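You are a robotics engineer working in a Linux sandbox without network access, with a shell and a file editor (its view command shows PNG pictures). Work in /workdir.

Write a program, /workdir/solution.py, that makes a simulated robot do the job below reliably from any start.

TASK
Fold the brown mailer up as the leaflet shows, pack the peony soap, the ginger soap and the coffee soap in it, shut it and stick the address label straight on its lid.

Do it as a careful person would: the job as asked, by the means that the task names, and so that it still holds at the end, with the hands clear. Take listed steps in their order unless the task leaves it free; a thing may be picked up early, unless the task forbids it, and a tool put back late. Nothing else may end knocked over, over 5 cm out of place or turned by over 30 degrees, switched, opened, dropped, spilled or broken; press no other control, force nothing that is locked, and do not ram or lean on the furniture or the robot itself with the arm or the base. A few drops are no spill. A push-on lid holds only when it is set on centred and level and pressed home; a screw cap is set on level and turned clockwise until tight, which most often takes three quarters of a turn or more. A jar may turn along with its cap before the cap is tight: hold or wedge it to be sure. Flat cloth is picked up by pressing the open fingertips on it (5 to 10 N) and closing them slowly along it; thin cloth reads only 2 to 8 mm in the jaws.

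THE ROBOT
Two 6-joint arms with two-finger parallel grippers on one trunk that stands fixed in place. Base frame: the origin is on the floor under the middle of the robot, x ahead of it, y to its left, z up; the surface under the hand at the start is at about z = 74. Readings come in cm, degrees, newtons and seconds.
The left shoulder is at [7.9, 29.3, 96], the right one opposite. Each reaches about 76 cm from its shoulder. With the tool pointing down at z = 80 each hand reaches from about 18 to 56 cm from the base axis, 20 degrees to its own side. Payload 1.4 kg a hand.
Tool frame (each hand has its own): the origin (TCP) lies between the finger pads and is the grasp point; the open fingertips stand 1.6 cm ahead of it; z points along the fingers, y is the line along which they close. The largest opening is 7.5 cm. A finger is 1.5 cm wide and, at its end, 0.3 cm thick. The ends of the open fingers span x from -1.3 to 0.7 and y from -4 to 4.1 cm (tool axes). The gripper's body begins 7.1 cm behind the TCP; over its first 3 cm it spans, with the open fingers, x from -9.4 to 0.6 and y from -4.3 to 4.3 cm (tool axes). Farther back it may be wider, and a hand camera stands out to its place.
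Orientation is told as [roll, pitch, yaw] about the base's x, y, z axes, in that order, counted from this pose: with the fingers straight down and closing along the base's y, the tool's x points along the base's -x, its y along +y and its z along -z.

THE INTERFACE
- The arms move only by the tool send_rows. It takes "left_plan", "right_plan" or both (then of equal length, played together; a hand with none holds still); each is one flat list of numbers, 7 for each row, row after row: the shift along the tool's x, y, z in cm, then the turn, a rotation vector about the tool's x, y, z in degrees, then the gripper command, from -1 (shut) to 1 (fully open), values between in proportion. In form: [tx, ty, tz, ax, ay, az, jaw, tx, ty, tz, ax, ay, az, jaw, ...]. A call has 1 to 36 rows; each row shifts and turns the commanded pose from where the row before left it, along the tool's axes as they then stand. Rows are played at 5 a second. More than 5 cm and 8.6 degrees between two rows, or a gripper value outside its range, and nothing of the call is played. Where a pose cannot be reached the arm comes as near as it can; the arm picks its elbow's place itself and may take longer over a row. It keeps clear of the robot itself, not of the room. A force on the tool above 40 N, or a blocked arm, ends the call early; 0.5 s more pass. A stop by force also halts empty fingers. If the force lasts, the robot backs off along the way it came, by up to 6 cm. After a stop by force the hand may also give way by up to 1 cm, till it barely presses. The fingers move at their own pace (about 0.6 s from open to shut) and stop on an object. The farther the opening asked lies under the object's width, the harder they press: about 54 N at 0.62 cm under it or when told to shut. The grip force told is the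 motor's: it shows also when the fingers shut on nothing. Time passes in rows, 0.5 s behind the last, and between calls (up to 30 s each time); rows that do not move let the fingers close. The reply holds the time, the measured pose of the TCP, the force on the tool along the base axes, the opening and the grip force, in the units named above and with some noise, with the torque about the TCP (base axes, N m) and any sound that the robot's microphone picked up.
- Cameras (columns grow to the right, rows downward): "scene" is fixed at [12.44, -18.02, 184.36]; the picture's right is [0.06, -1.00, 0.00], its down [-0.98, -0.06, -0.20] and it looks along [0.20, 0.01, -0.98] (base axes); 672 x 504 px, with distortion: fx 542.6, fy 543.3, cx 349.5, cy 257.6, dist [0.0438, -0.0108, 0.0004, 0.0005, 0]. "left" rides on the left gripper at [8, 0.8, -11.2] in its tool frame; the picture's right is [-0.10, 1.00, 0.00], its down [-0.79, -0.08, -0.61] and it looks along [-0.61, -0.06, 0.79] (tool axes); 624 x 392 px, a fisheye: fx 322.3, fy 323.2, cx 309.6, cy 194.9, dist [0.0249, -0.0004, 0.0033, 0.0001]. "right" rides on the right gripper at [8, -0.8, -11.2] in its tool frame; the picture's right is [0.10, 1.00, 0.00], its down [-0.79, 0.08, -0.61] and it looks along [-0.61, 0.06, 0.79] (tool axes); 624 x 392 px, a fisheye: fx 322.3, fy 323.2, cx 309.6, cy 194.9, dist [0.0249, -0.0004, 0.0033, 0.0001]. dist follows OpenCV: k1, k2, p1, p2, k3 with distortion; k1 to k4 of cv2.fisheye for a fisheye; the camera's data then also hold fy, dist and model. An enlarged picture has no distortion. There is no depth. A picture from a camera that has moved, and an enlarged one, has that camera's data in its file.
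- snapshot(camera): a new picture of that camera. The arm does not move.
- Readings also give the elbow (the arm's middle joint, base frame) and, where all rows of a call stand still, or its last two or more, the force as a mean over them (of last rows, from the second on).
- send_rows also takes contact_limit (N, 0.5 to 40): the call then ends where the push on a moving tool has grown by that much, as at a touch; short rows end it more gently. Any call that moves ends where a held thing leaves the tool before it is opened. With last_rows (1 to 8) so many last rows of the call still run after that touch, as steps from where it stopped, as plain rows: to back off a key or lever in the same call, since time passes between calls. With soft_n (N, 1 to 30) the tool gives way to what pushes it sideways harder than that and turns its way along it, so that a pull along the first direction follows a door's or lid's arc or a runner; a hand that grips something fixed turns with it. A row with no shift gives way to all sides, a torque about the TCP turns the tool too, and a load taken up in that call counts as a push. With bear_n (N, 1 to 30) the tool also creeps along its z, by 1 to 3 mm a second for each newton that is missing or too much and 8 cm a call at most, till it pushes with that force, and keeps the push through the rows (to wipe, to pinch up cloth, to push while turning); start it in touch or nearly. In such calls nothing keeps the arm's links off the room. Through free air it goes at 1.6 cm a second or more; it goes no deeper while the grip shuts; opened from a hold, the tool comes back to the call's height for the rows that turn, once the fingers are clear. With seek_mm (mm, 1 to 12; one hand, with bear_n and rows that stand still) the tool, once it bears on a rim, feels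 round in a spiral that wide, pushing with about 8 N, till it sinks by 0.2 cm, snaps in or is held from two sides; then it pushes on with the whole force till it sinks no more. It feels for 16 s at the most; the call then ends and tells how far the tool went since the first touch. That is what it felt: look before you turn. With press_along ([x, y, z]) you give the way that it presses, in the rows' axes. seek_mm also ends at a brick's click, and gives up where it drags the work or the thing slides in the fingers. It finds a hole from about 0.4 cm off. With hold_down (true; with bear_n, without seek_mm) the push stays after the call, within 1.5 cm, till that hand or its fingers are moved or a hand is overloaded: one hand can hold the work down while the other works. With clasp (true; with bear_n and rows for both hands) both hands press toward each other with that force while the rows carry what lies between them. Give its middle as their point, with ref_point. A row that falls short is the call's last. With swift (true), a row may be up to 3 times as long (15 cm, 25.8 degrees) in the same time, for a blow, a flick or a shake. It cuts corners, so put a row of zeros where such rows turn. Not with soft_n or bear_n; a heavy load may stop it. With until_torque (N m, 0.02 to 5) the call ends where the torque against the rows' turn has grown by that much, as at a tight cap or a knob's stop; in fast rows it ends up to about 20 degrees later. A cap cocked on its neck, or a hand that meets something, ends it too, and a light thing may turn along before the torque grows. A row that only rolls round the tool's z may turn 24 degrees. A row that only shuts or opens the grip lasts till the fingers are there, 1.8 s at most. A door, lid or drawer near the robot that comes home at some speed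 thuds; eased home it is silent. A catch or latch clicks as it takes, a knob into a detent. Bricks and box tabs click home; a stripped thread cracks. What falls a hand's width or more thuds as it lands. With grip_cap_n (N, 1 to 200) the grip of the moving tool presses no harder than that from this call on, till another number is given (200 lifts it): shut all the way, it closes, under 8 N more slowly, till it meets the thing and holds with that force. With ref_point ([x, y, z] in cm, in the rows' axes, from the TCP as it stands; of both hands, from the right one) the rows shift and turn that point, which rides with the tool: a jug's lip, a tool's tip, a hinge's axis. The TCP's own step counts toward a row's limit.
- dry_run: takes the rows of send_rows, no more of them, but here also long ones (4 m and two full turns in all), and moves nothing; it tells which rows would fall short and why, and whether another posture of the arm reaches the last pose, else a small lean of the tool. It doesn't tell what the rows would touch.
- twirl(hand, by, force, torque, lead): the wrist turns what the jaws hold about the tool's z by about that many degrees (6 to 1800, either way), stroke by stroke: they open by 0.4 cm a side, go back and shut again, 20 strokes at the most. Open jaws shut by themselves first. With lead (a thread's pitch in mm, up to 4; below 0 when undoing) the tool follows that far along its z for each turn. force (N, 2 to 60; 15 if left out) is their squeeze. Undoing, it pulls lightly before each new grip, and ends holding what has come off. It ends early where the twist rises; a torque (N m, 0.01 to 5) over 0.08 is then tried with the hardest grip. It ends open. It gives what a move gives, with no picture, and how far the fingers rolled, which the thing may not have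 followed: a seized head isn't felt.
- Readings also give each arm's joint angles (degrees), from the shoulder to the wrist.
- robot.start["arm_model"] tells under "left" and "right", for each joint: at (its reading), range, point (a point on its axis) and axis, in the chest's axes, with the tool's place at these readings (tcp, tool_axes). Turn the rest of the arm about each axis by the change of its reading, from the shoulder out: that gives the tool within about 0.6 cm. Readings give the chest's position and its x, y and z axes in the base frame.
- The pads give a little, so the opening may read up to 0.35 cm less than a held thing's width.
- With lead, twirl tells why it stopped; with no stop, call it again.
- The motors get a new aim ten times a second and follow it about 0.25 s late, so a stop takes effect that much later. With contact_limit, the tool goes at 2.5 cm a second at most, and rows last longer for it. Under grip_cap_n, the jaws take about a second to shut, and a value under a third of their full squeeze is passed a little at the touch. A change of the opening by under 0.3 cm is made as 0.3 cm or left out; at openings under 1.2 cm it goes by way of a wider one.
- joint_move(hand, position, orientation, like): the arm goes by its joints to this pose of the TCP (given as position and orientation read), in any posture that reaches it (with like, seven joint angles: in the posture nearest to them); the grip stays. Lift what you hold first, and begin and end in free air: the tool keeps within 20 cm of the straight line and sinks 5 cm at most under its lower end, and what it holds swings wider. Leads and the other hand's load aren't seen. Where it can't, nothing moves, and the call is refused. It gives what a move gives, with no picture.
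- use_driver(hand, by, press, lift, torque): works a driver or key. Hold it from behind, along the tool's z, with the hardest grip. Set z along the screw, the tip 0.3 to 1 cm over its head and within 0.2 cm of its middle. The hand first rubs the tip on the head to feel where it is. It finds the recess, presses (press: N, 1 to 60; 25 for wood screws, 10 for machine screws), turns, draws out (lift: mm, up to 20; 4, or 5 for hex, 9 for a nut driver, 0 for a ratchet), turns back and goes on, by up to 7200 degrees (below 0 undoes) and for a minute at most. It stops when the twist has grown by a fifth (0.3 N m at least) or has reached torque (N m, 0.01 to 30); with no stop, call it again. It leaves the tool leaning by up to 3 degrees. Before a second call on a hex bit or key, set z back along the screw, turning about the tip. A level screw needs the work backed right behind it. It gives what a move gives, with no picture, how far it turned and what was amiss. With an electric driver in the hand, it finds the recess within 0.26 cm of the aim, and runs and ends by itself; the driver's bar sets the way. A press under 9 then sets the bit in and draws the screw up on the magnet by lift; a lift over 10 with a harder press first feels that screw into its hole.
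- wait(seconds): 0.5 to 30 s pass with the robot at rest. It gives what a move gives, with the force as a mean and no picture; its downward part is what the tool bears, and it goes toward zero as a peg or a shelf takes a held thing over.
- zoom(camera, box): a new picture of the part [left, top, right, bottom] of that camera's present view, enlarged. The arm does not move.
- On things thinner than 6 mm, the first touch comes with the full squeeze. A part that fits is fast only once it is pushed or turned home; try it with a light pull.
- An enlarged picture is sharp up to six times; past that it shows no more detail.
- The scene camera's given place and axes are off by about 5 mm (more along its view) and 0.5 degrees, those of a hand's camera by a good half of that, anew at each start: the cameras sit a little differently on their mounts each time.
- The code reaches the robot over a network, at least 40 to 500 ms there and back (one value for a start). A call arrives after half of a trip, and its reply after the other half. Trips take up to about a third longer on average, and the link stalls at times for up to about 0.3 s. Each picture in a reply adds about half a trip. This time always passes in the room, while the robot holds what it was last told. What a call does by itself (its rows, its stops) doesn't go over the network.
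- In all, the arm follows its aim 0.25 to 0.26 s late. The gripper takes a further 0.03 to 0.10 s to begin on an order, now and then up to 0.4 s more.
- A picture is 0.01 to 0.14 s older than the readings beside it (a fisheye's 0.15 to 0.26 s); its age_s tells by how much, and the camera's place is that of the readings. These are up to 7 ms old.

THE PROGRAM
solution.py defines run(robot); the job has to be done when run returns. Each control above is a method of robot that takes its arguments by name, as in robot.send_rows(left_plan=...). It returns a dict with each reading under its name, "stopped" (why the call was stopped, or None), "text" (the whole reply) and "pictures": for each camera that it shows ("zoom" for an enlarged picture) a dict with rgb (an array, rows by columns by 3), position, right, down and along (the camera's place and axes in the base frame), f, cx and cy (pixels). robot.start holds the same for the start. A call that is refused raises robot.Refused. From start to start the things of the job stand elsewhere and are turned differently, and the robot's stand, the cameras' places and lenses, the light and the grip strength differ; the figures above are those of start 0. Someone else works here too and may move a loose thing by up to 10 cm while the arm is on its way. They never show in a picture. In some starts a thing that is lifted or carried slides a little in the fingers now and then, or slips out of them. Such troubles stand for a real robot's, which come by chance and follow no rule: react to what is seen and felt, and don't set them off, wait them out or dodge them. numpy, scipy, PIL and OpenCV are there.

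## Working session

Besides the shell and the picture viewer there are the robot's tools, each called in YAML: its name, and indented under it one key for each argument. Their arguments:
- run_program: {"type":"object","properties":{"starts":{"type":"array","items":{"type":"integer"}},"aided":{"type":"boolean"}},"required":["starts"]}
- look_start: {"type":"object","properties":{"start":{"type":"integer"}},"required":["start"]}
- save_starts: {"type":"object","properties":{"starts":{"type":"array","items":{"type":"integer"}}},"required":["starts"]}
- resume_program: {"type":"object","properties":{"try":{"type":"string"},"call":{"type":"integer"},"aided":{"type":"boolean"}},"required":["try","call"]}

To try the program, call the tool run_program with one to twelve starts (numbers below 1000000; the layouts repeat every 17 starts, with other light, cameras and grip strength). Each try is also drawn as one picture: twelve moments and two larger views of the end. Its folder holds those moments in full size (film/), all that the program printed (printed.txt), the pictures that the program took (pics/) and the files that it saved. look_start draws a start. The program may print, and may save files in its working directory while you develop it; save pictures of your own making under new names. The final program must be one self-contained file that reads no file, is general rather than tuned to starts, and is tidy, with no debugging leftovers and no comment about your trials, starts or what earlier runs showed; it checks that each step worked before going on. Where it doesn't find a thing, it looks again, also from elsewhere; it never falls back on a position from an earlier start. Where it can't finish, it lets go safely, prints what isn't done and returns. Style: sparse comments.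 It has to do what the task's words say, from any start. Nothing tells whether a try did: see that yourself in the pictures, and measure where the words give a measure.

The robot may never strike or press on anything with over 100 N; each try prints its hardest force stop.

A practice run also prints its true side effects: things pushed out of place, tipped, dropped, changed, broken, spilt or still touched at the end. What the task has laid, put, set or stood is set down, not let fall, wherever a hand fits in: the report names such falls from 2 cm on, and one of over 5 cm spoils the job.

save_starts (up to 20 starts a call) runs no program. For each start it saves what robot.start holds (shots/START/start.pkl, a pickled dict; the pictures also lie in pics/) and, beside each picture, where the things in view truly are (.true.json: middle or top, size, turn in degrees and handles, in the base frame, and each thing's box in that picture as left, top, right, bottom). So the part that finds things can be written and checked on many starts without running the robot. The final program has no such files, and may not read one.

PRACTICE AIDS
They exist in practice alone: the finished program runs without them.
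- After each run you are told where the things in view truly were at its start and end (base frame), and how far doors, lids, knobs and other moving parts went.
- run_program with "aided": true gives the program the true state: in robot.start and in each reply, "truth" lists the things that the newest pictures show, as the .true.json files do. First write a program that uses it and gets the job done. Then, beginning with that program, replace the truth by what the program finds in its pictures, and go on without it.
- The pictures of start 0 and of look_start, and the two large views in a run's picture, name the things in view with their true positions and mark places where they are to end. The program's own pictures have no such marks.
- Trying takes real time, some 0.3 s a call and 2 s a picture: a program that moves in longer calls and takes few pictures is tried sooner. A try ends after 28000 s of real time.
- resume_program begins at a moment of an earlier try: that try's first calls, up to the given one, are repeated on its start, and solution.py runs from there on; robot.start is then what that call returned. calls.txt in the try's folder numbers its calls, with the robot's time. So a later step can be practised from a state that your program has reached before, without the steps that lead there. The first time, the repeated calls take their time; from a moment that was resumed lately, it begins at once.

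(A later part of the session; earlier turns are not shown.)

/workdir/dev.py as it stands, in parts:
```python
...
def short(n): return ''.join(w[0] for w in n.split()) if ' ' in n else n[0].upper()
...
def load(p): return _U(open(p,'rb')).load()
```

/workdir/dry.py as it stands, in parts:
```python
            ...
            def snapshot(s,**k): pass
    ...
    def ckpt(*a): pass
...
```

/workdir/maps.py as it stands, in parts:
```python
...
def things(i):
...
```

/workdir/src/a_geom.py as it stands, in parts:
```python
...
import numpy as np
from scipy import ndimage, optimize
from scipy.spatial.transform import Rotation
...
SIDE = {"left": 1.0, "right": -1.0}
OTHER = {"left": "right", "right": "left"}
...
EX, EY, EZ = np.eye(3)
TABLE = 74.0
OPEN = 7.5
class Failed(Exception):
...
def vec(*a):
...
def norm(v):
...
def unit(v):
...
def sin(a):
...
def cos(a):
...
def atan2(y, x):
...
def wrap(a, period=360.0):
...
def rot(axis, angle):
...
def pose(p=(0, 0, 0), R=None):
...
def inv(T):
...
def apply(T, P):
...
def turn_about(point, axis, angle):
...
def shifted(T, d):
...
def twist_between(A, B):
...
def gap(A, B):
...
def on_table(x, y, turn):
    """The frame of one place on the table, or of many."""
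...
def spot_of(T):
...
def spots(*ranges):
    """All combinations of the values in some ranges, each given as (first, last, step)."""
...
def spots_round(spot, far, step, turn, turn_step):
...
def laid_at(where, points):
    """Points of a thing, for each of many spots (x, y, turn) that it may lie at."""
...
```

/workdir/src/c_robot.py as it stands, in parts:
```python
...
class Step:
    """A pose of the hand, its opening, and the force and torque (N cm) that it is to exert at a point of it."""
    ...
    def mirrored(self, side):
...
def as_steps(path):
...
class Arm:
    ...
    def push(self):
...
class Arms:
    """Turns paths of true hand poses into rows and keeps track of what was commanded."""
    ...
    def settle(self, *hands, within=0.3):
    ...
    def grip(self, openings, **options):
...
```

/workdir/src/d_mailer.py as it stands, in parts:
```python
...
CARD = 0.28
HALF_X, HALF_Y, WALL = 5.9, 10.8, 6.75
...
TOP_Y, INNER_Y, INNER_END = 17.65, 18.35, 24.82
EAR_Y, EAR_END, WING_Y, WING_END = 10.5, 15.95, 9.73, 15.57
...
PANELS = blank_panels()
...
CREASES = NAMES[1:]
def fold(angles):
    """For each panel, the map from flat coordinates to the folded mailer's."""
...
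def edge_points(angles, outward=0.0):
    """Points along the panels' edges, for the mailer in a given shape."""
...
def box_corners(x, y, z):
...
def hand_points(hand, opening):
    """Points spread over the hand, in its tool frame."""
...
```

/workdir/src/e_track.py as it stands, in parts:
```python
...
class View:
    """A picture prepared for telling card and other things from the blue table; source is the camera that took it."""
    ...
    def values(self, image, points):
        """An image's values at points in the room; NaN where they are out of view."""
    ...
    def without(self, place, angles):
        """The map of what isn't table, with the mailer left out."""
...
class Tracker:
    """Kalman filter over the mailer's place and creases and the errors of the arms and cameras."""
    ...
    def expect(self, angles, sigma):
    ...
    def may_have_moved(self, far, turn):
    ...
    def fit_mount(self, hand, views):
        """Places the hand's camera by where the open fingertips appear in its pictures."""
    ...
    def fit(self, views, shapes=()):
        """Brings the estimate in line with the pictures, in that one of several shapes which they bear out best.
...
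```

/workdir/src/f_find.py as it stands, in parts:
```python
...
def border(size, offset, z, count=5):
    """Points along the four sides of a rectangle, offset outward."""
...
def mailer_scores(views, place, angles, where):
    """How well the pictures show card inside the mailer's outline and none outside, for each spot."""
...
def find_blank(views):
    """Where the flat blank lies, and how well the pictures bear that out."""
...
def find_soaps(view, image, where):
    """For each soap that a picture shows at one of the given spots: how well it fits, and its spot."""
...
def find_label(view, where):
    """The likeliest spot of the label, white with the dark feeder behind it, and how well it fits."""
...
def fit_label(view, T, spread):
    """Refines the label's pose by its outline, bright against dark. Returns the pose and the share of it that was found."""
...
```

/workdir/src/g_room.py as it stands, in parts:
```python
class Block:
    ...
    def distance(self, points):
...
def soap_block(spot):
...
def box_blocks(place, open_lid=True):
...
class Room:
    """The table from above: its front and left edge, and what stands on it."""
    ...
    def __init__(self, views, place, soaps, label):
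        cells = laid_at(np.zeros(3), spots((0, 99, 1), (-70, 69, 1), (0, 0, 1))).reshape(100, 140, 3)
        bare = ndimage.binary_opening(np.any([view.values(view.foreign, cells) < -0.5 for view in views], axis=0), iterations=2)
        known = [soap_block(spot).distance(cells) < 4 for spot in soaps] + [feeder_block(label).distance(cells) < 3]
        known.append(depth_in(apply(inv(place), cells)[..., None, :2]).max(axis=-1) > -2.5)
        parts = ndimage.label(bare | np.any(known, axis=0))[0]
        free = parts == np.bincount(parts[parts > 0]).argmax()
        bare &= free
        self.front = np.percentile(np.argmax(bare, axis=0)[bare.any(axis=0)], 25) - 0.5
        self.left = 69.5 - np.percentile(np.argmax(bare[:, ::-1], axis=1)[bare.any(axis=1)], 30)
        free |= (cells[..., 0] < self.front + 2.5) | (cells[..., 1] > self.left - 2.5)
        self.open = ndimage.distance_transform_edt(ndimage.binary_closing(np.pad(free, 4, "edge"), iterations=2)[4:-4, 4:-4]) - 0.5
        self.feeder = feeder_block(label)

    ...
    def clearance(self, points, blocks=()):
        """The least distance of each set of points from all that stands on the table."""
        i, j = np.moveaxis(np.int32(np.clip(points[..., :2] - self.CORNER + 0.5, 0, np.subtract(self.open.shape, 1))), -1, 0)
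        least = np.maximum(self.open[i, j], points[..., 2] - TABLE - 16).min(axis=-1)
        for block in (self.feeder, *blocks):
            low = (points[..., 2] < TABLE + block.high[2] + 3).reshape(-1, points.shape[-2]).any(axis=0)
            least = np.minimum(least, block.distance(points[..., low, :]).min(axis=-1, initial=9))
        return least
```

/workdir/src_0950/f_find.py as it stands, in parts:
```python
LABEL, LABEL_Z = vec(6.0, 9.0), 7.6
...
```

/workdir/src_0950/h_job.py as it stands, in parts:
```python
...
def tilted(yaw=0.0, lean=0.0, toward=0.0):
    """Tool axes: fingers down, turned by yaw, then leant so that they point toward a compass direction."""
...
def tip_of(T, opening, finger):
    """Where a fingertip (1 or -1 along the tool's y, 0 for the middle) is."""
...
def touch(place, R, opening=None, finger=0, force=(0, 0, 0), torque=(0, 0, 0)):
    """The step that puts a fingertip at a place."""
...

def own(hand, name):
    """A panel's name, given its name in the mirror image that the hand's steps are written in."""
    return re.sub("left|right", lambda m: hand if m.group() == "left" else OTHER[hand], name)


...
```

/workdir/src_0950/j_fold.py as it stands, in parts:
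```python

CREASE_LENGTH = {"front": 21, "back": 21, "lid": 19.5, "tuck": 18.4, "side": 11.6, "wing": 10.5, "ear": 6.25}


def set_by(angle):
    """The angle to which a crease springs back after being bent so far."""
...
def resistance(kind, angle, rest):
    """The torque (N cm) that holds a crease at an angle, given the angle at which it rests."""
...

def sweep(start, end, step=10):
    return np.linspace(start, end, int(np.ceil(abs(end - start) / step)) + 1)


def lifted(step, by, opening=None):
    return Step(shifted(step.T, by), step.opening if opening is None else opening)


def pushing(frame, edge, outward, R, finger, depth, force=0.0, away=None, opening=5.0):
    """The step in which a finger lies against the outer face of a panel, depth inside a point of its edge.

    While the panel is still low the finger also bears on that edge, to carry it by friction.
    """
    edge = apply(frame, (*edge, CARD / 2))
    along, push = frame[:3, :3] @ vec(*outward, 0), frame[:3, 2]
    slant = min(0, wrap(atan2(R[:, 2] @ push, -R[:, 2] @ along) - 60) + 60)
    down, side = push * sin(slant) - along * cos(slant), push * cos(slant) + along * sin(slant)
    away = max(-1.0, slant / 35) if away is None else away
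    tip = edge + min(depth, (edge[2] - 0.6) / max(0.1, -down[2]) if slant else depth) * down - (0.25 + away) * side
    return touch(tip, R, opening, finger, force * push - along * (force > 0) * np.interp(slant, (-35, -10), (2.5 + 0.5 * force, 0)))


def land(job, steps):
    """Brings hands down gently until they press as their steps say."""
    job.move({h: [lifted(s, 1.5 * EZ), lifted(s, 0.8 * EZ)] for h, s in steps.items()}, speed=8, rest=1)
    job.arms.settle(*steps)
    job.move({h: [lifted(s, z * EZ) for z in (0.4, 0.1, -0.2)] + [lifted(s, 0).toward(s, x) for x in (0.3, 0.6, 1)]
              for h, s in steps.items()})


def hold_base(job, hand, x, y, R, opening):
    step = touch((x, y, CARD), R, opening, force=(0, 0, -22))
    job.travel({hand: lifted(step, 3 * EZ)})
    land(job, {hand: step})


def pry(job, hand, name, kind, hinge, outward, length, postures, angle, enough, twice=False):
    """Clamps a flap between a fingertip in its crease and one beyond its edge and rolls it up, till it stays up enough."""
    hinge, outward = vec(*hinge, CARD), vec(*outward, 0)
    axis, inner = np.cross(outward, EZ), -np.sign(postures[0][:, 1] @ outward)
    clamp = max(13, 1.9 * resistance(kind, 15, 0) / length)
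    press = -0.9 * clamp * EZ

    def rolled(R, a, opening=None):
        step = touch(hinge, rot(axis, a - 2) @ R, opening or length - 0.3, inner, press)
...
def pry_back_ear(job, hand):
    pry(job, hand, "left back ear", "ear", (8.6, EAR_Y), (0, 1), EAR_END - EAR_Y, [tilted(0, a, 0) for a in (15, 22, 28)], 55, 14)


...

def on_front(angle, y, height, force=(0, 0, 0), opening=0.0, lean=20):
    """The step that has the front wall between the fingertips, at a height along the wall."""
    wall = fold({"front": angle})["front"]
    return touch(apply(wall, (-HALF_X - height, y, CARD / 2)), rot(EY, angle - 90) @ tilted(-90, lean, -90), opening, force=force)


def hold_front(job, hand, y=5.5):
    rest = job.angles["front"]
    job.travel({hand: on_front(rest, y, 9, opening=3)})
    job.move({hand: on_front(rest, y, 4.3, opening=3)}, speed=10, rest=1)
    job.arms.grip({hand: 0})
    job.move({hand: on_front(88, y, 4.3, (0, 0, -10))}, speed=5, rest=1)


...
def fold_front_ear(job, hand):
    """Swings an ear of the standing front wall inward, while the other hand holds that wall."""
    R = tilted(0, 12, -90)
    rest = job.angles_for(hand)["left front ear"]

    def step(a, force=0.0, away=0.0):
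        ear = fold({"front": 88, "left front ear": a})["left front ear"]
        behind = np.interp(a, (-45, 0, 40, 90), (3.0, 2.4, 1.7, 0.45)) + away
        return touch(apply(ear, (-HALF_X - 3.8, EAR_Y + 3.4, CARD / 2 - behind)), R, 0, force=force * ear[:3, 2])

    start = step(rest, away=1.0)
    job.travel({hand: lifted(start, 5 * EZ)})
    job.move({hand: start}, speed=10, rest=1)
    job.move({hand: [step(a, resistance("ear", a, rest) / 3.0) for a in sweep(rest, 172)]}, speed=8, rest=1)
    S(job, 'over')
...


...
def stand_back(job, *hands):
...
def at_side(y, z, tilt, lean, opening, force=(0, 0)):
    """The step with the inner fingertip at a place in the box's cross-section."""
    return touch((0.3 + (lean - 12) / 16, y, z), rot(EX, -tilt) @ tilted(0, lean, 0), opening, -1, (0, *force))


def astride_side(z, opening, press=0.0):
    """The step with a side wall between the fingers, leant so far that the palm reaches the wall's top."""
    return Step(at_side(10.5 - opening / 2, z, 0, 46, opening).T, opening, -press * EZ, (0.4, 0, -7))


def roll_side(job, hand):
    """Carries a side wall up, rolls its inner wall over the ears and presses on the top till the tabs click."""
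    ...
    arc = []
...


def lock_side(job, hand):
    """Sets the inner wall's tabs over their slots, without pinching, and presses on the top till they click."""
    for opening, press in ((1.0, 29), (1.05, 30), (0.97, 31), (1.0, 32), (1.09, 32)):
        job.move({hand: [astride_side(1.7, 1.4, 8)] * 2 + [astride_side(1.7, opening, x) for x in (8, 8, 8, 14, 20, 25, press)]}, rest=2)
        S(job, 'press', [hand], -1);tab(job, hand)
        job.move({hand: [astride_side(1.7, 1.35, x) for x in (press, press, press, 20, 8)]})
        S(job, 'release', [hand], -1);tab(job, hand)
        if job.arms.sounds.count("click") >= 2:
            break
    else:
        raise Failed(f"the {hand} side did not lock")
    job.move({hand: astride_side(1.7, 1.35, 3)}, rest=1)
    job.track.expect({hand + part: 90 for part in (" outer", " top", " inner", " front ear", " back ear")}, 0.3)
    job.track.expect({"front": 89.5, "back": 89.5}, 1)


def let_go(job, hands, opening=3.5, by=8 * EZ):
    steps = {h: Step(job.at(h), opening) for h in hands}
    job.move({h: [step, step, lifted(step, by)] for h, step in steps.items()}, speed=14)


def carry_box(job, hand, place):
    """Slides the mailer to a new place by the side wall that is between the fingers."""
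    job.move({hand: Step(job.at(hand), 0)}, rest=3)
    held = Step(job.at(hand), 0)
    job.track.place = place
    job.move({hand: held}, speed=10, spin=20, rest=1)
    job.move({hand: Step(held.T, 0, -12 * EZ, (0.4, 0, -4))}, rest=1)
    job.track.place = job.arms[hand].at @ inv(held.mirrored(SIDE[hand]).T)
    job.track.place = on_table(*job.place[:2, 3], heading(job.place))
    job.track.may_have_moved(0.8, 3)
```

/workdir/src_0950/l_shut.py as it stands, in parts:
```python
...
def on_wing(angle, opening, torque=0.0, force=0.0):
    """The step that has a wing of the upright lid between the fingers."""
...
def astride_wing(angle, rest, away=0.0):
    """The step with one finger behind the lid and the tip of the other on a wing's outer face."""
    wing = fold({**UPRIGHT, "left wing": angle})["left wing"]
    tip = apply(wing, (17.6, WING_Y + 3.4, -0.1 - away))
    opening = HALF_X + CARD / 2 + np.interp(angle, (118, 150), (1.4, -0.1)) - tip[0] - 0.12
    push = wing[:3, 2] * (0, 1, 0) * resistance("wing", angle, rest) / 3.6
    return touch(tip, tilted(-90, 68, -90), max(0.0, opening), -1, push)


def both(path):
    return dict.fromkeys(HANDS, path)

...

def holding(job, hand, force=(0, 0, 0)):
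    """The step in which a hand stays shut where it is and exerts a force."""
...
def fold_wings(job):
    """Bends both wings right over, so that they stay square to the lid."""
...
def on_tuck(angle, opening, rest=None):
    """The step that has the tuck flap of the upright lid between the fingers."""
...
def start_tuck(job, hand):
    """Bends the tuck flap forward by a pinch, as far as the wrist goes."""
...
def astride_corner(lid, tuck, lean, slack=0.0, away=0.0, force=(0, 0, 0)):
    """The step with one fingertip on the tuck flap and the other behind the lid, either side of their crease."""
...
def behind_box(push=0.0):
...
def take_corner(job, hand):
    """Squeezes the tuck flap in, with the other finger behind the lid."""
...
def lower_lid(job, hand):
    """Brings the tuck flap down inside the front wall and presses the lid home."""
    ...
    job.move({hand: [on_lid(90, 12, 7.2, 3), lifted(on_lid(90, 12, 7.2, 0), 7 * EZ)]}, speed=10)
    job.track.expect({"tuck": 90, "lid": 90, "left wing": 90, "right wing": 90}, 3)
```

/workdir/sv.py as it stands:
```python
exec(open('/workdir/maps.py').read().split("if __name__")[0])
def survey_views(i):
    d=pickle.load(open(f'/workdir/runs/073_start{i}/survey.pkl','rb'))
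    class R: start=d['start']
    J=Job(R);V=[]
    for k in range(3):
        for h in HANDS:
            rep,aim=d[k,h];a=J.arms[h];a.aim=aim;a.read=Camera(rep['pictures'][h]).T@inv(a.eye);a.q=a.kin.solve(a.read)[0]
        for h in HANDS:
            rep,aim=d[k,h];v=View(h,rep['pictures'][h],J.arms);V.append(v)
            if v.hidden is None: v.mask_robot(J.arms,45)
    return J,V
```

```bash
cd /workdir && python3 - <<'E'
s=open('src/g_room.py').read()
s=s.replace('''        bare = ndimage.binary_opening(np.any([view.values(view.foreign, cells) < -0.5 for view in views], axis=0), iterations=2)
''','''        votes = np.nan_to_num([view.values(view.foreign, cells) for view in views])
        bare = ndimage.binary_opening(votes.min(axis=0) < -0.5, iterations=2)
''').replace("        bare &= free\n","        bare &= free & (votes.sum(axis=0) < -0.3)\n")
s=s.replace("        return least\n","        return np.minimum(least, points[..., 0].min(axis=-1) - 14)\n")
open('src/g_room.py','w').write(s)
s=open('src/h_job.py').read()
s=s[:s.index('def own(')]+'''def lifted(step, by, opening=None):
    return Step(shifted(step.T, by), step.opening if opening is None else opening)


def backed(step, by, opening=None):
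    return lifted(step, -by * step.T[:3, 2], opening)


def both(path):
    return dict.fromkeys(HANDS, path)


def sweep(start, end, step=10):
    return np.linspace(start, end, int(np.ceil(abs(end - start) / step)) + 1)


def own(hand, name):
    """A panel's name, given its name in the mirror image that the hand's steps are written in."""
    return re.sub("left|right", lambda m: hand if m.group() == "left" else OTHER[hand], name)


PARK = touch((2, 16, 13), tilted(-80, 22, -85), OPEN)
OVERSEE = touch((-3, 17, 12), tilted(-30, 27, -40), OPEN)
REST = touch((33, 34, 95), tilted(-20, 10, 0), OPEN)
SURVEY = [touch((32, 19, 97), tilted(-30, 10, 0), OPEN), touch((42, 30, 94), tilted(-85, 26, 0), OPEN),
          touch((42, 35, 95), tilted(0, 14, 0), OPEN), touch((40, 45, 93), tilted(-70, 28, 35), OPEN),
          touch((47, 25, 96), tilted(-40, 30, 0), OPEN), touch((30, 38, 95), tilted(-50, 8, 0), OPEN)]
SOAP_SPOTS = spots((18, 76, 1.2), (-14, 56, 1.2), (0, 165, 15))
LABEL_SPOTS = spots((22, 64, 1.5), (-54, -8, 1.5), (-60, 60, 10))
SOAPS = ("peony", "ginger", "coffee")
EASY = 14.0


class Job:
    """What is known of the things on the table, and the means to look and move in the mailer's frame.

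    Steps in that frame are written for the left hand and mirrored for the right.
    """

    def __init__(self, robot):
        self.robot = robot
        self.arms = Arms(robot)
        self.track = Tracker(self.arms)
        self.room = self.label = None
        self.soaps, self.locked, self.packed = {}, [], []
        self.shut = self.labelled = False

    @property
    def place(self):
        return self.track.place

    @property
    def angles(self):
        return self.track.angles

    def picture(self, hand):
        return View(hand, self.robot.snapshot(camera=hand)["pictures"][hand], self.arms)

    def look(self, *hands, shapes=()):
        """Brings the mailer's estimate up to date. Returns False where it lay somewhere else than expected."""
        self.views = [self.picture(hand) for hand in hands]
        spot = spot_of(self.place)
        where = spots_round(spot, 12, 1.5, 24, 4)
        scores = mailer_scores(self.views, self.place, self.angles, where)
        near = scores[np.all(np.abs(where - spot) < (2, 2, 5), axis=1)].max()
        stayed = near > 0.65 * scores.max() or scores.max() < 0.15
        if not stayed:
            self.track.place = on_table(*where[np.argmax(scores)])
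            self.track.may_have_moved(1.5, 4)
        self.found = self.track.fit(self.views, shapes)
        S(self, 'seek %.2f %.2f' % (near, scores.max()), [])
        return stayed

    def measure(self, hand, name, angles):
        self.look(hand, shapes=[{name: a} for a in angles])
        return self.angles[name]

    def move(self, paths, **options):
        paths = {h: [step.mirrored(SIDE[h]) for step in as_steps(p)] for h, p in paths.items()}
        return self.arms.move(paths, self.place, **options)

    def local(self, hand, step):
        """A step in the base frame as it is written in the mailer's."""
        return step.placed(inv(self.place)).mirrored(SIDE[hand])

    def at(self, hand):
        return self.local(hand, Step(self.arms[hand].at)).T

    def step(self, hand):
        return self.local(hand, self.arms[hand].step)

    def angles_for(self, hand):
        """The creases' angles as they are in the mirror image that the hand's steps are written in."""
        return {name: self.angles[own(hand, name)] for name in CREASES}

    def travel(self, goals, height=9.5):
        """Moves hands over the mailer, with the fingertips at least this high on the way."""
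        paths = {}
        for hand, goal in goals.items():
            here = Step(self.at(hand), self.arms[hand].step.opening)
            if np.any(gap(self.step(hand).T, goal.T) > (0.3, 1)) or here.opening != goal.opening:
                paths[hand] = [lifted(s, EZ * max(0, height + 1.6 - s.T[2, 3])) for s in (here, goal)] + [goal]
        if paths:
            self.move(paths, rest=2)

    def rest(self, *hands):
        self.travel({h: self.local(h, REST.mirrored(SIDE[h])) for h in hands})

    def margin(self, hand, path):
        return min(self.arms[hand].margin(self.place @ step.mirrored(SIDE[hand]).T) for step in as_steps(path))

    def ease(self, keys, where, blocks=()):
        """How much hand poses have to spare, for each of many spots of their frame: in degrees of joint travel,
        with a centimetre of room counted as five degrees."""
        frames, least = on_table(*where.T), np.full(len(where), EASY)
        keys = [(hand, step.mirrored(SIDE[hand])) for hand, step in keys]
        for hand, step in keys:
            least = np.minimum(least, self.arms[hand].margin(frames @ step.T))
        for hand, step in keys:
            live = least > -15
            points = laid_at(where[live], apply(step.T, hand_points(hand, step.opening)))
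            spare = 5 * self.room.clearance(points, blocks)
            for tip in (tip_of(step.T, step.opening, finger) for finger in (1, -1)):
                if tip[2] < 0.55:
                    inset = self.room.inset(laid_at(where[live], [tip])[:, 0])
                    spare = np.minimum(spare, 5 * np.maximum(inset, -inset - 1.5))
            least[live] = np.minimum(least[live], spare)
        return least


def sight_soaps(job, views, kinds):
    """Notes where the wanted soaps lie, each from the picture that shows it best."""
    seen = [find_soaps(view, view.without(job.place, job.angles), SOAP_SPOTS) for view in views]
    for kind in kinds:
        fits = [found[kind] for found in seen if kind in found]
        if fits:
            job.soaps[kind] = max(fits, key=lambda fit: fit[0])[1]


def sight_label(view, where):
    """The label's pose on its feeder and how well it fits."""
    spot, score = find_label(view, where)
    T, share = fit_label(view, shifted(on_table(*spot), LABEL_Z * EZ), vec(2, 2, 0.5, 1.5, 1.5, 8))
    return T, score * share


def survey(job):
    """Looks the table over till the blank, the soaps and the label are found."""
    job.arms.move({h: shifted(job.arms[h].goal, 2 * EZ) for h in HANDS})
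    views, placed, labels = [], False, []
    for k, step in enumerate(SURVEY):
        job.arms.move({h: step.mirrored(SIDE[h]) for h in HANDS}, rest=3)
        views += [job.picture(h) for h in HANDS]
        if k < 2:
            continue
        if not placed:
            spot, score = find_blank(views)
            if score < 0.4:
                continue
            placed, job.track.place = True, on_table(*spot)
            for hand in HANDS:
                job.track.fit_mount(hand, [view for view in views if view.source == hand])
            job.found = job.track.fit(views)
        fresh = views[2 * len(labels):]
        sight_soaps(job, fresh[::2], [kind for kind in SOAPS if kind not in job.soaps])
        labels += [sight_label(view, LABEL_SPOTS) for view in fresh[1::2]]
        job.label, fit = max(labels, key=lambda label: label[1])
        if len(job.soaps) == len(SOAPS) and fit > 0.33:
            job.room = Room(views, job.place, job.soaps.values(), job.label)
            return
    raise Failed("the blank, the label or a soap was not found")


def calibrate(job):
    """Looks at the blank from close by in several postures, to learn the arms' errors."""
    for yaw, lean, *tip in ((-80, 15, 0, 17, 12), (-20, 10, -1, 14, 11), (-110, 30, 2, 13, 10), (-60, 20, 1, 16, 12)):
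        job.travel(both(touch(tip, tilted(yaw, lean, -60), OPEN)))
        job.look(*HANDS)
'''
open('src/h_job.py','w').write(s)
E
cat > src/i_move.py <<'E'


PLACES = spots((33, 48, 1.5), (-8, 24, 2), (-25, 25, 5))
BASE_CORNERS = box_corners((-HALF_X, HALF_X), (-HALF_Y, HALF_Y), (0,))


def outline(shape):
    return edge_points(shape)[::5]


class Task:
    """A part of the job. It can be done in several ways; keys are the hand poses that a way depends on."""

    shape, ways, tries, movable = {}, [None], 4, True
    mapped = None

    def ease(self, job, where):
        """For each way and each spot of the mailer, how much there is to spare."""
        room = np.minimum(job.room.clearance(laid_at(where, outline(self.shape))) + 0.5,
                          job.room.inset(laid_at(where, BASE_CORNERS)).min(axis=1))
        return np.minimum([job.ease(self.keys(way), where) for way in self.ways], 6 * room)

    def way(self, job, spot):
        return self.ways[np.argmax(self.ease(job, spot[None])[:, 0])]


def plan(job, tasks):
    """A spot for the mailer for each task, with room to spare and few moves. The first is None if it can stay."""
    here = spot_of(job.place)
    where = np.vstack([here, PLACES])
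    apart = norm((where[:, None] - where) * (1, 1, 0.3))
    moving = np.where(apart > 0, 9 + 0.15 * apart, 0)
    cost, onward = np.zeros(len(where)), []
    for task in tasks[::-1]:
        if task.mapped is None:
            task.mapped = task.ease(job, PLACES).max(axis=0)
        ease = np.r_[task.ease(job, here[None]).max(), task.mapped]
        cost = cost + 0.12 * (EASY - ease) ** 2 + 8 * np.maximum(0, 4 - ease) + 0.02 * norm((where - (39, 1, 0)) * (1, 1, 0.5))
        total = cost + (moving if task.movable else np.where(apart > 0, np.inf, 0))
        cost = total.min(axis=1)
        onward.append(total.argmin(axis=1))
    chosen = [0]
    for step in onward[::-1]:
        chosen.append(step[chosen[-1]])
    return where[chosen[1:]], chosen[1] != 0


def route_to(job, target):
    """Spots along a way for the mailer to a target, round whatever stands on the table."""
    start = spot_of(job.place)
    vias = spots((-9, 9, 3), (-9, 9, 3), (0, 1, 0.125))
    vias = vias * (1, 1, 0) + start + (target - start) * np.column_stack([0.5 + 0 * vias[:, :2], vias[:, 2]])
    s = np.linspace(0, 1, 13)[:, None, None]
    routes = np.swapaxes(np.vstack([start + s * (vias - start), vias + s[1:] * (target - vias)]), 0, 1)
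    spare = np.minimum(job.room.clearance(laid_at(routes, outline(job.angles))),
                       job.room.inset(laid_at(routes, BASE_CORNERS)).min(axis=-1) + 2)
    lacking = np.maximum(0, np.minimum(2.5, np.linspace(spare[0, 0], spare[0, -1], spare.shape[1])) - spare)
    steps = norm(np.diff(routes, axis=1) * (1, 1, 0.35))
    return routes[np.argmin(steps.sum(axis=1) + 0.5 * (steps ** 2).sum(axis=1) + 3 * (lacking ** 2).sum(axis=1))]


def slide_blank(job, route):
    """Slides the blank under two fingertips, as far along a route as they can take it in one stroke."""
    handles = [(0, 14), (0, -14), (1, 8), (1, -8)]
    flat = max(job.angles.values()) < 8
    if flat:
        handles += [(0, 21), (0, -21), (0, 0), (-9, 7), (-9, -7), (9, 12), (9, -12), (18, 7), (18, -7), (18, 0), (26, 0)]
    tips = laid_at(route, [(*handle, CARD) for handle in handles])
    strokes = {}
    for hand in HANDS:
        strokes[hand] = []
        for k in range(len(handles)):
            options = []
            for lean in (10, 19, 30)[:2 + flat]:
                R = tilted(0, lean, -50)
                where = tips[:, k] * (1, 1, 0)
                ease = np.minimum(job.ease([(hand, touch(0.6 * EZ, R, 0))], where), 5 * job.room.inset(where))
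                options.append((np.minimum.accumulate(ease), R))
            strokes[hand].append(max(options, key=lambda option: option[0].clip(0, 8).sum()))

    def reach(pair):
        a, b = pair
        ease = np.minimum(strokes["left"][a][0], strokes["right"][b][0])
        return np.sum(np.minimum.accumulate(np.minimum(ease, 5 * (tips[:, a, 1] - tips[:, b, 1] - 19))) > 5)

    pair = max(np.ndindex(len(handles), len(handles)), key=reach)
    count, pair = reach(pair), dict(zip(HANDS, pair))
    if count < 2:
        raise Failed("the blank lies out of reach")

    def pressing(hand, n, force=(0, 0, 0)):
        return touch(tips[n, pair[hand]], Step(pose(R=strokes[hand][pair[hand]][1])).mirrored(SIDE[hand]).T[:3, :3], 0, force=force)

    job.travel({h: job.local(h, lifted(pressing(h, 0), 9 * EZ, OPEN)) for h in HANDS})
    before = job.place
    if not job.look(*HANDS) or norm(job.place[:3, 3] - before[:3, 3]) > 2:
        return
    tips = apply(job.place @ inv(before), tips[:1]) * np.linspace(1, 0, len(tips))[:, None, None] \
        + tips - tips[:1] * np.linspace(1, 0, len(tips))[:, None, None]
    job.arms.move({h: [lifted(pressing(h, 0), z * EZ) for z in (4, 1.2)] for h in HANDS}, speed=12, rest=1)
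    job.arms.move({h: [pressing(h, 0), pressing(h, 0, -5 * EZ)] for h in HANDS}, speed=4, rest=1)
    held = [apply(inv(job.place) @ job.arms[h].at, (0.3, 0, 1.6)) for h in HANDS]
    marks = np.unique(np.r_[np.arange(0, count, 3), count - 1])
    job.arms.move({h: [pressing(h, b, 2.3 * unit(tips[b, pair[h]] - tips[a, pair[h]]) - 5 * EZ) for a, b in zip(marks, marks[1:])]
                   for h in HANDS}, speed=7, rest=2)
    S(job, 'slid', HANDS)
    ends = [apply(job.arms[h].at, (0.3, 0, 1.6)) for h in HANDS]
    turn = atan2(*(ends[0] - ends[1])[1::-1]) - atan2(*(held[0] - held[1])[1::-1])
    job.track.place = on_table(*(np.mean(ends, axis=0) - rot(EZ, turn) @ np.mean(held, axis=0))[:2], turn)
    job.arms.move({h: [Step(job.arms[h].at, 0), Step(shifted(job.arms[h].at, 3 * EZ), 0),
                       Step(shifted(job.arms[h].at, 10 * EZ), OPEN)] for h in HANDS}, speed=14, rest=2)
    job.track.may_have_moved(1, 4)
    job.look(*HANDS)


def at_side(y, z, tilt, lean, opening, force=(0, 0)):
    """The step with the inner fingertip at a place in the box's cross-section."""
    return touch((0.3 + (lean - 12) / 16, y, z), rot(EX, -tilt) @ tilted(0, lean, 0), opening, -1, (0, *force))


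def astride_side(z, opening, press=0.0):
    """The step with a side wall between the fingers, leant so far that the palm reaches the wall's top."""
    return Step(at_side(10.5 - opening / 2, z, 0, 46, opening).T, opening, -press * EZ, (0.4, 0, -7))


def take_wall(job, hand):
    """Grips a locked side wall. Returns whether it is between the fingers."""
    job.travel({hand: astride_side(9.5, 4.5)})
    job.move({hand: [astride_side(6, 3.5), astride_side(2.6, 2.8)]}, speed=10, rest=1)
    job.arms.grip({hand: 0})
    S(job, 'wall', [hand])
    return job.arms[hand].width > 0.45


def let_go(job, hands, opening=3.5, by=8 * EZ):
    steps = {h: Step(job.at(h), opening) for h in hands}
    job.move({h: [step, step, lifted(step, by)] for h, step in steps.items()}, speed=14)


def oversee(job, moved=(0.6, 2), shapes=()):
    job.travel(both(OVERSEE))
    job.track.may_have_moved(*moved)
    return job.look(*HANDS, shapes=shapes)


def carry_box(job, route):
    """Slides the box along a route by a locked side wall."""
    hand = job.locked[0]
    if take_wall(job, hand):
        grasp = inv(job.place) @ job.arms[hand].at
        job.arms.move({hand: [on_table(*spot) @ grasp for spot in route[6::6]]}, speed=10, spin=20, rest=2)
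        job.track.place = on_table(*spot_of(job.arms[hand].at @ inv(grasp)))
    let_go(job, [hand])
    oversee(job, (1, 3))
E
cat > src/j_soap.py <<'E'


SLOTS = {"peony": 5.75, "ginger": 0.0, "coffee": -5.75}
PACKING = [(0, 30), (0.8, 36), (-1.2, 22), (-1.8, 17), (1.5, 42)]
SKEWS = [(0, 0)] + [(a * roll, b * yaw) for roll, yaw in ((10, 14), (13, 22)) for a in (1, -1) for b in (1, -1)]
GATE = vec(-1, 28, 9)


def on_soap(grasp, opening=6.8, up=0.0, back=0.0):
    """The step that has a soap's width between the fingers, in the soap's own frame."""
    offset, lean, turn, roll, yaw = grasp
    R = rot(EZ, turn + yaw) @ rot(EX, roll) @ tilted(0, lean, 0)
    return backed(touch((offset * cos(turn), 0, max(0.6, 0.35 + 3.4 * sin(abs(roll))) + up), R, opening), back)


def soap_ease(job, kind, grasp, where):
    """How much there is to spare in taking or leaving a soap at each of some spots."""
    blocks = [soap_block(spot) for other, spot in job.soaps.items() if other != kind]
    keys = [("left", step) for step in (on_soap(grasp), on_soap(grasp, 6.8, 2.5, 4), on_soap(grasp, 5, 8))]
    return job.ease(keys, where, blocks + box_blocks(job.place) * bool(job.locked))


def best_grasp(job, kind, grasps):
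    """The plainest of some grasps that goes well for a soap where it lies, and how well."""
    eases = [soap_ease(job, kind, grasp, job.soaps[kind][None])[0] - 0.3 * abs(grasp[3]) for grasp in grasps]
    return grasps[np.argmax(eases)], max(eases)


def packing_grasps():
    return [(offset, lean, turn, 0, 0) for offset, lean in PACKING for turn in (0, 180)]


def round_the_lid(job, step):
    """The way between the gate beside the box and a step over the table, for a hand that must pass the upright lid."""
    high = lifted(step, EZ * max(0, 10.5 - step.T[2, 3]))
    return [lifted(high, EY * max(0, GATE[1] - high.T[1, 3])), high]


def go_left(job, step):
    """Takes the left hand to a step given in the base frame."""
    goal = job.local("left", step)
    if job.locked:
        here = Step(job.at("left"), OPEN)
        near = norm(here.T[:2, 3] - goal.T[:2, 3]) < 6 and gap(here.T, goal.T)[1] < 30
        job.move({"left": ([] if near else round_the_lid(job, here)[::-1] + round_the_lid(job, goal)) + [goal]}, rest=3)
    else:
        job.travel({"left": goal}, 7.5)


def search_soap(job, kind):
    """Looks for a soap all over the table. Returns whether it was found."""
    job.soaps.pop(kind, None)
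    job.rest("right")
    for step in SURVEY[1:] + SURVEY[:1]:
        go_left(job, step)
        sight_soaps(job, [job.picture("left")], [other for other in SOAPS if other not in job.packed])
        if kind in job.soaps:
            return True
    return False


def take_soap(job, kind, grasps):
    """Picks a soap up. Returns the grasp, or None if the soap is to be tried anew."""
    grasp = best_grasp(job, kind, grasps)[0]
    spot = job.soaps[kind]
    go_left(job, on_soap(grasp, OPEN, 2.5, 5).placed(on_table(*spot)))
    view = job.picture("left")
    found = find_soaps(view, view.without(job.place, job.angles), spots_round(spot, 13.2, 1.2, 90, 15))
    if kind not in found:
        if not search_soap(job, kind):
            raise Failed(f"the {kind} soap was not found")
        return None
    change = found[kind][1] - spot
    change[2] = wrap(change[2], 180)
    job.soaps[kind] = spot = spot + change
    S(job, f'{kind} {grasp} {change} {found[kind][0]:.2f}', [])
    if norm(change[:2]) > 2.5 or abs(change[2]) > 15:
        return None
    frame = on_table(*spot)
    job.arms.move({"left": on_soap(grasp, up=2.2)}, frame, speed=10, rest=1)
    job.arms.settle("left")
    job.arms.move({"left": on_soap(grasp)}, frame, speed=6, rest=1)
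    job.arms.grip({"left": 0}, grip_cap_n=30)
    S(job, 'soap', ['left'])
    if holds_soap(job):
        return grasp
    job.arms.move({"left": [on_soap(grasp, OPEN)] * 3 + [on_soap(grasp, OPEN, 6)]}, frame, speed=10, grip_cap_n=200)


def holds_soap(job):
    return 3.9 < job.arms["left"].width < 5.9


def move_soap(job, kind, busy):
    """Lays a soap where it is out of the way and easy to pack from."""
    grasps = [(0, lean, turn, *skew) for skew in SKEWS for lean in (15, 28, 4, 41) for turn in (0, 180)]
    grasp = take_soap(job, kind, grasps)
    if not grasp:
        return
    start, room = job.soaps[kind], job.room
    where = spots((room.front + 4, 64, 2), (14, room.left - 3, 2), (-60, 60, 15))
    where[:, 2] += grasp[2]
    rim = laid_at(where, border(SOAP, 0, 1).reshape(-1, 3))
    taken = np.vstack([busy, apply(job.place, edge_points(job.angles))])
    spare = np.min([spatial.KDTree(taken[:, :2]).query(rim[..., :2])[0].min(axis=1) - 1, room.inset(rim).min(axis=1) + 0.5,
                    room.clearance(rim, [soap_block(spot) for other, spot in job.soaps.items() if other != kind])], axis=0)
    score = np.minimum(5 * spare, soap_ease(job, kind, grasp, where))
    score = np.minimum(score, np.max([soap_ease(job, kind, g, where) for g in packing_grasps()], axis=0))
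    spot = where[np.argmax(score - 0.06 * norm(where[:, :2] - start[:2]) - 0.02 * np.abs(wrap(where[:, 2], 180)))]
    up = 8.5 if max(job.angles.values()) > 8 else 3
    job.arms.move({"left": [on_soap(grasp, 0, up).placed(on_table(*s)) for s in (start, spot)]}, speed=14, rest=1)
    job.arms.move({"left": [on_soap(grasp, 0, z) for z in (1, -0.25)]}, on_table(*spot), speed=7, rest=1)
    kept = holds_soap(job)
    S(job, f'laid {spot} {score.max():.0f}', ['left'])
    job.arms.move({"left": [on_soap(grasp)] * 3 + [on_soap(grasp, up=6)]}, on_table(*spot), speed=12, grip_cap_n=200)
    job.soaps[kind] = spot
    if not kept and not search_soap(job, kind):
        raise Failed(f"the {kind} soap slipped and was not found")


def busy_points(job, tasks, places, route):
    """Low points of the mailer and the hands in the work to come."""
    points = [laid_at(route, edge_points(job.angles)[::2]).reshape(-1, 3)]
    if job.locked:
        points.append(laid_at(route, apply(astride_side(2, 3).T, hand_points("left", 3))).reshape(-1, 3))
    for task, spot in zip(tasks, places):
        points.append(laid_at(spot, edge_points(task.shape)))
        for hand, step in task.keys(task.way(job, spot)):
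            points.append(laid_at(spot, apply(step.mirrored(SIDE[hand]).T, hand_points(hand, step.opening))))
    points = np.vstack(points)
    return points[points[:, 2] < TABLE + SOAP[2] + 1]


def make_room(job, tasks):
    """Moves soaps and the mailer till the first of the tasks can be done."""
    for _ in range(16):
        places, moving = plan(job, tasks)
        route = route_to(job, places[0]) if moving else places[:1]
        now, ahead = (busy_points(job, tasks[:n], places, route) for n in (1, len(tasks)))
        busy = now if max(job.angles.values()) > 8 else ahead
        awkward = [kind for kind, spot in job.soaps.items() if job.shifts.count(kind) < 3
                   and (soap_block(spot).distance(busy).min(initial=9) < 1.2
                        or (busy is ahead or tasks[0].soap == kind) and best_grasp(job, kind, packing_grasps())[1] < 4)]
        S(job, f'plan {np.unique(places, axis=0).round(1).tolist() if moving else ""} {awkward}', [])
        if awkward:
            job.rest("right")
            kind = max(awkward, key=lambda kind: job.soaps[kind][0])
            before = job.soaps[kind]
            move_soap(job, kind, ahead)
            job.shifts += [kind] * int(norm(job.soaps[kind][:2] - before[:2]) > 0)
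        elif moving:
            (carry_box if job.locked else slide_blank)(job, route)
        else:
            return
    raise Failed("no room could be made for the work")


def count_bands(job, view):
    """How many soaps' paper bands the picture shows inside the box."""
    rgb = cv2.GaussianBlur(view.camera.rgb.astype(np.float32), (0, 0), 1.5) + 15
    cells = spots((-5.4, 5.4, 0.3), (-9.6, 9.6, 0.3), (CARD + SOAP[2], CARD + SOAP[2], 1))
    return np.nansum(view.values(np.log(rgb[..., 0] / rgb[..., 1]), apply(job.place, cells)) < 0.14) * 0.09


def in_slot(kind, grasp, opening=0.0, up=0.0):
    """The step that has a soap in its place in the box; the outer ones go in tilted, to keep the finger off the wall."""
    y = SLOTS[kind]
    tilt = 10 * np.sign(y)
    frame = pose((0.8, y, CARD + SOAP[1] / 2 * sin(abs(tilt)) + up), rot(EX, tilt))
    return on_soap((*grasp[:2], 0, 0, 0), opening).placed(frame)


BOX = {"front": 90, "back": 90, **{h + part: 90 for h in HANDS for part in (" outer", " top", " inner", " front ear", " back ear")}}


class Pack(Task):
    shape, tries = BOX, 7

    def __init__(self, kind):
        self.soap, self.trouble = kind, f"the {kind} soap is not packed"

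    def keys(self, way):
        return [("left", in_slot(self.soap, grasp, 5.3, up)) for grasp in PACKING[:3] for up in (0, 8)]

    def done(self, job):
        return self.soap in job.packed

    def attempt(self, job, way):
        kind = self.soap
        job.travel({"right": OVERSEE})
        grasp = take_soap(job, kind, packing_grasps())
        if not grasp:
            return
        over = in_slot(kind, grasp, up=7.6)
        gate = lifted(in_slot("ginger", grasp), GATE - EZ)
        job.move({"left": round_the_lid(job, Step(job.at("left"), 0))[::-1] + [gate, lifted(over, 0.5 * EZ)]}, speed=16, rest=2)
        job.look("right")
        if holds_soap(job):
            job.move({"left": [over, in_slot(kind, grasp, up=2.6)]}, speed=8, rest=1)
            job.arms.settle("left")
            job.move({"left": in_slot(kind, grasp, up=-0.2)}, speed=5, rest=1)
        S(job, 'slot', ['left'])
        kept = holds_soap(job)
        free = Step(job.step("left").T, 5.4)
        job.move({"left": [free] * 3 + [lifted(free, 2.2 * EZ), lifted(over, EZ, 5.4)]}, speed=10, grip_cap_n=200)
        job.travel({"left": touch((-2, 2, 11), tilted(0, 26, 0), OPEN)})
        job.look("left")
        S(job, f'bands {count_bands(job, job.views[0]):.0f}', [])
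        if kept or not search_soap(job, kind):
            job.packed.append(kind)
            job.soaps.pop(kind, None)
E
sed -i 's/^from scipy import ndimage, optimize$/from scipy import ndimage, optimize, spatial/' src/a_geom.py
sed -i 's/self.soaps, self.locked, self.packed = {}, \[\], \[\]/self.soaps, self.locked, self.packed, self.shifts = {}, [], [], []/' src/h_job.py
sed -i 's/^    mapped = None$/    soap = mapped = None/' src/i_move.py
mv src/j_fold.py src/k_fold.py
python3 - <<'E'
s=open('/workdir/src/k_fold.py').read()
def cut(a,b): 
    i=s.index(a);j=s.index(b,i) if b else len(s);return s[i:j]
head=cut('\n\nCREASE_LENGTH','def sweep')+cut('def pushing','def hold_base')
new=head+'''def stand_back(job):
    job.travel(both(PARK))


class Pry(Task):
    """Clamps a flap between a fingertip in its crease and one beyond its edge and rolls it up, till it stays up enough.

    A way is the hand, a point of the crease, the direction of the flap and the hand's posture.
    """

    tries = 7

    def __init__(self, name, kind, length, angle, enough, ways):
        self.name, self.kind, self.length, self.angle, self.enough, self.ways = name, kind, length, angle, enough, ways
        self.trouble = f"the {name} flap would not lift"
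        self.clamp = max(13, 1.9 * resistance(kind, 15, 0) / length)

    def rolled(self, way, angle, opening, press=0.0, offset=(0, 0)):
        _, hinge, outward, R = way
        outward = vec(*outward, 0)
        tip = vec(*hinge, CARD) + offset[0] * outward + offset[1] * EZ
        return touch(tip, rot(np.cross(outward, EZ), angle - 2) @ R, opening, -np.sign(R[:, 1] @ outward), -press * EZ)

    def down(self, way):
        return self.rolled(way, -0.3, min(OPEN, self.length + 1.2), offset=(-0.35, 0))

    def keys(self, way):
        return [(way[0], step) for step in (self.down(way), lifted(self.down(way), 7 * EZ), self.rolled(way, self.angle, self.length))]

    def done(self, job):
        return job.angles[self.name] > self.enough

    def attempt(self, job, way):
        hand, rest, down = way[0], job.angles[self.name], self.down(way)

        def clamped(angle):
            step = self.rolled(way, angle, self.length - 0.3, 0.9 * self.clamp)
            step.opening -= 0.3 + min(angle / 10, 1)
            return step

        job.rest(OTHER[hand])
        job.travel({hand: lifted(down, (2.5 + self.length * sin(rest)) * EZ)})
        if not job.look(hand) or norm(job.step(hand).T[:2, 3] - down.T[:2, 3]) > 2:
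            return
        turns = [a for a in (0, 0, 1, 2, 4, 7, *sweep(10, self.angle, 5)) if a < 25 or job.margin(hand, clamped(a)) > 2]
        land(job, {hand: Step(down.T, down.opening, (0, 0, -12))})
        job.move({hand: Step(down.T, self.length - 0.4, (0, 0, -12))}, rest=5, grip_cap_n=20)
        S(job, 'clamp', [hand])
        job.move({hand: [clamped(a) for a in turns]}, grip_cap_n=self.clamp)
        S(job, 'rolled', [hand])
        if self.kind == "front" and rest < 8:
            loose = [self.rolled(way, a, OPEN, 0.9 * self.clamp) for a in (turns[-1], turns[-1], 3)]
            job.move({hand: loose + [clamped(a) for a in (3, 3, 3, *turns[4:])]})
        job.move({hand: [self.rolled(way, turns[-1], OPEN, offset=(0, 0.3)), self.rolled(way, 27, OPEN, offset=(0, 2)),
                         lifted(down, 7 * EZ, OPEN)]}, rest=2, grip_cap_n=200)
        job.track.may_have_moved(0.4, 1.5)
        job.measure(hand, self.name, np.arange(0, 46, 3))


def pry_front():
    ways = [(hand, (-HALF_X, y), (-1, 0), tilted(-90, lean, -90)) for hand in HANDS for y in (6, -3.5) for lean in (12, 20, 27)]
    return Pry("front", "front", WALL, 48, 17, ways)


def sideways(side, x, y, leans):
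    return [(hand, (x, sign * y), (0, sign), tilted(0, lean, 0)) for hand, sign in ((side, 1), (OTHER[side], -1)) for lean in leans]


def pry_side(side):
    return Pry(side + " inner", "side", INNER_END - INNER_Y, 60, 18, sideways(side, 0, INNER_Y, (10, 18, 26)))


def pry_back_ear(side):
    return Pry(side + " back ear", "ear", EAR_END - EAR_Y, 55, 14, sideways(side, 8.6, EAR_Y, (15, 22, 28)))


class PushOver(Task):
    """Folds a raised flap right over with one finger, so that it springs back to upright, while the other hand holds the base.

    A way is the hand, its posture and the other hand's step.
    """

    def __init__(self, name, kind, edge, outward, angle, depth, enough, ways):
        self.name, self.kind, self.edge, self.outward, self.angle, self.depth = name, kind, edge, outward, angle, depth
        self.enough, self.ways, self.trouble = enough, ways, f"the {name} would not stand up"

    def step(self, way, angle, force=0.0, away=None):
        hand, R, _ = way
        name = own(hand, self.name)
        return pushing(fold({name: angle})[name], self.edge, self.outward, R, np.sign(R[:, 1] @ vec(*self.outward, 0)),
                       self.depth, force, away)

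    def keys(self, way):
        steps = [lifted(self.step(way, 20), 6 * EZ)] + [self.step(way, a) for a in (20, 90, self.angle)]
        return [(way[0], step) for step in steps] + [(OTHER[way[0]], lifted(way[2], z * EZ)) for z in (0, 8)]

    def done(self, job):
        return job.angles[self.name] > self.enough

    def attempt(self, job, way):
        hand, _, hold = way
        rest, end = job.angles[self.name], self.angle
        lever = np.subtract(self.edge, PANELS[own(hand, self.name)][1]) @ self.outward - self.depth

        def bracing(push):
            brace = hold.placed(np.eye(4))
            brace.load[:2] -= 0.8 * push.load[:2] * (1, -1)
            return brace

        stand_back(job)
        job.travel({OTHER[hand]: lifted(hold, 3 * EZ)})
        if not job.look(*HANDS):
            return
        land(job, {OTHER[hand]: hold})
        start = self.step(way, rest, away=0.8)
        job.travel({hand: lifted(start, 4 * EZ)})
        job.move({hand: lifted(start, 0.2 * EZ)}, speed=8, rest=1)
        job.arms.settle(hand)
        arc = [self.step(way, a, 0.1 + resistance(self.kind, a, rest) / np.interp(a, (65, 120), (lever + self.depth, lever)))
               for a in (rest, rest, *sweep(rest, max(rest, 60), 5), *sweep(max(rest, 60) + 10, end))]
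        job.move({hand: arc, OTHER[hand]: [bracing(step) for step in arc]}, speed=8, rest=1)
        S(job, 'over', [hand])
        job.move({hand: [self.step(way, end + 4, x * resistance(self.kind, end, rest) / lever) for x in (1.8, 2.6, 3.3)]}, rest=1)
        back = [self.step(way, a, resistance(self.kind, a, set_by(end)) / lever, 0.0) for a in sweep(end, set_by(end), 15)]
        clear = self.step(way, set_by(end) - 8, away=1.0)
        job.move({hand: back + [clear, lifted(clear, 5 * EZ)]}, speed=12)
        stand_back(job)
        job.track.may_have_moved(0.5, 2)
        ears = [h + " front ear" for h in HANDS if self.name == "front"]
        job.look(*HANDS, shapes=[{self.name: a, **dict.fromkeys(ears, np.interp(a, (65, 90), (0, -45)))} for a in np.arange(0, 100, 4)])


def on_base(x, lean, opening):
    return touch((x, 5.5, CARD), tilted(0, lean, 0), opening, force=(0, 0, -22))


def stand_front():
    ways = [(hand, rot(EY, -lean) @ tilted(-90, 27, -90), on_base(3.8, holder, OPEN))
            for holder in (5, 14) for hand in HANDS for lean in (23, 30)]
    return PushOver("front", "front", (-HALF_X - WALL, 6.5), (-1, 0), 170, 1.8, 72, ways)


def stand_back_ear(side):
    ways = [(side, rot(EY, -lean) @ tilted(0, 30, -50), on_base(1, holder, 5)) for lean in (0, 8, 15) for holder in (5, 14)]
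    return PushOver(side + " back ear", "ear", (8.7, EAR_END), (0, 1), 168, 1.6, 78, ways)


'''+cut('def on_front','def hold_front')+'''def behind_front_ear(angle, force=0.0, away=0.0):
    ear = fold({"front": 88, "left front ear": angle})["left front ear"]
    behind = np.interp(angle, (-45, 0, 40, 90), (3.0, 2.4, 1.7, 0.45)) + away
    return touch(apply(ear, (-HALF_X - 3.8, EAR_Y + 3.4, CARD / 2 - behind)), tilted(0, 12, -90), 0, force=force * ear[:3, 2])


class TurnInFrontEar(Task):
    """Swings an ear of the standing front wall inward, while the other hand holds that wall."""

    def __init__(self, side):
        self.hand, self.name, self.trouble = side, side + " front ear", f"the {side} front ear would not stay in"

    def keys(self, way):
        ear = [lifted(behind_front_ear(-45), 7 * EZ)] + [behind_front_ear(a) for a in (-45, 60, 172)]
        return [(self.hand, step) for step in ear] + [(OTHER[self.hand], on_front(88, 5.5, z)) for z in (4.3, 9)]

    def done(self, job):
        return job.angles[self.name] > 78

    def attempt(self, job, way):
        hand, holder = self.hand, OTHER[self.hand]
        wall, rest = job.angles["front"], job.angles[self.name]
        stand_back(job)
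        job.travel({holder: on_front(wall, 5.5, 9, opening=3)})
        job.move({holder: on_front(wall, 5.5, 4.3, opening=3)}, speed=10, rest=1)
        job.arms.grip({holder: 0})
        job.move({holder: on_front(88, 5.5, 4.3, (0, 0, -10))}, speed=5, rest=1)
        start = behind_front_ear(rest, away=1.0)
        job.travel({hand: lifted(start, 5 * EZ)})
        job.move({hand: start}, speed=10, rest=1)
        job.move({hand: [behind_front_ear(a, resistance("ear", a, rest) / 3.0) for a in sweep(rest, 172)]}, speed=8, rest=1)
        S(job, 'over')
        back = [behind_front_ear(a, resistance("ear", a, 93) / 3.4) for a in sweep(170, 93, 15)]
        clear = behind_front_ear(85, away=0.8)
        job.move({hand: back + [clear, lifted(clear, 5 * EZ)]}, speed=12)
        job.move({holder: [on_front(wall, 5.5, 4.3), on_front(wall, 5.5, 4.3, opening=3), on_front(wall, 5.5, 9, opening=3)]}, speed=12)
        stand_back(job)
        job.track.may_have_moved(0.5, 2)
        job.look(*HANDS, shapes=[{self.name: a} for a in np.arange(-52, 100, 6)])


def on_back_ear(stage, angle, opening=0.0, press=0.0):
    """The step that has a standing back ear between the fingers: taken at one angle of the back wall, turned to another."""
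    _, start, _, lean = stage
    R = tilted(0, lean, 0)
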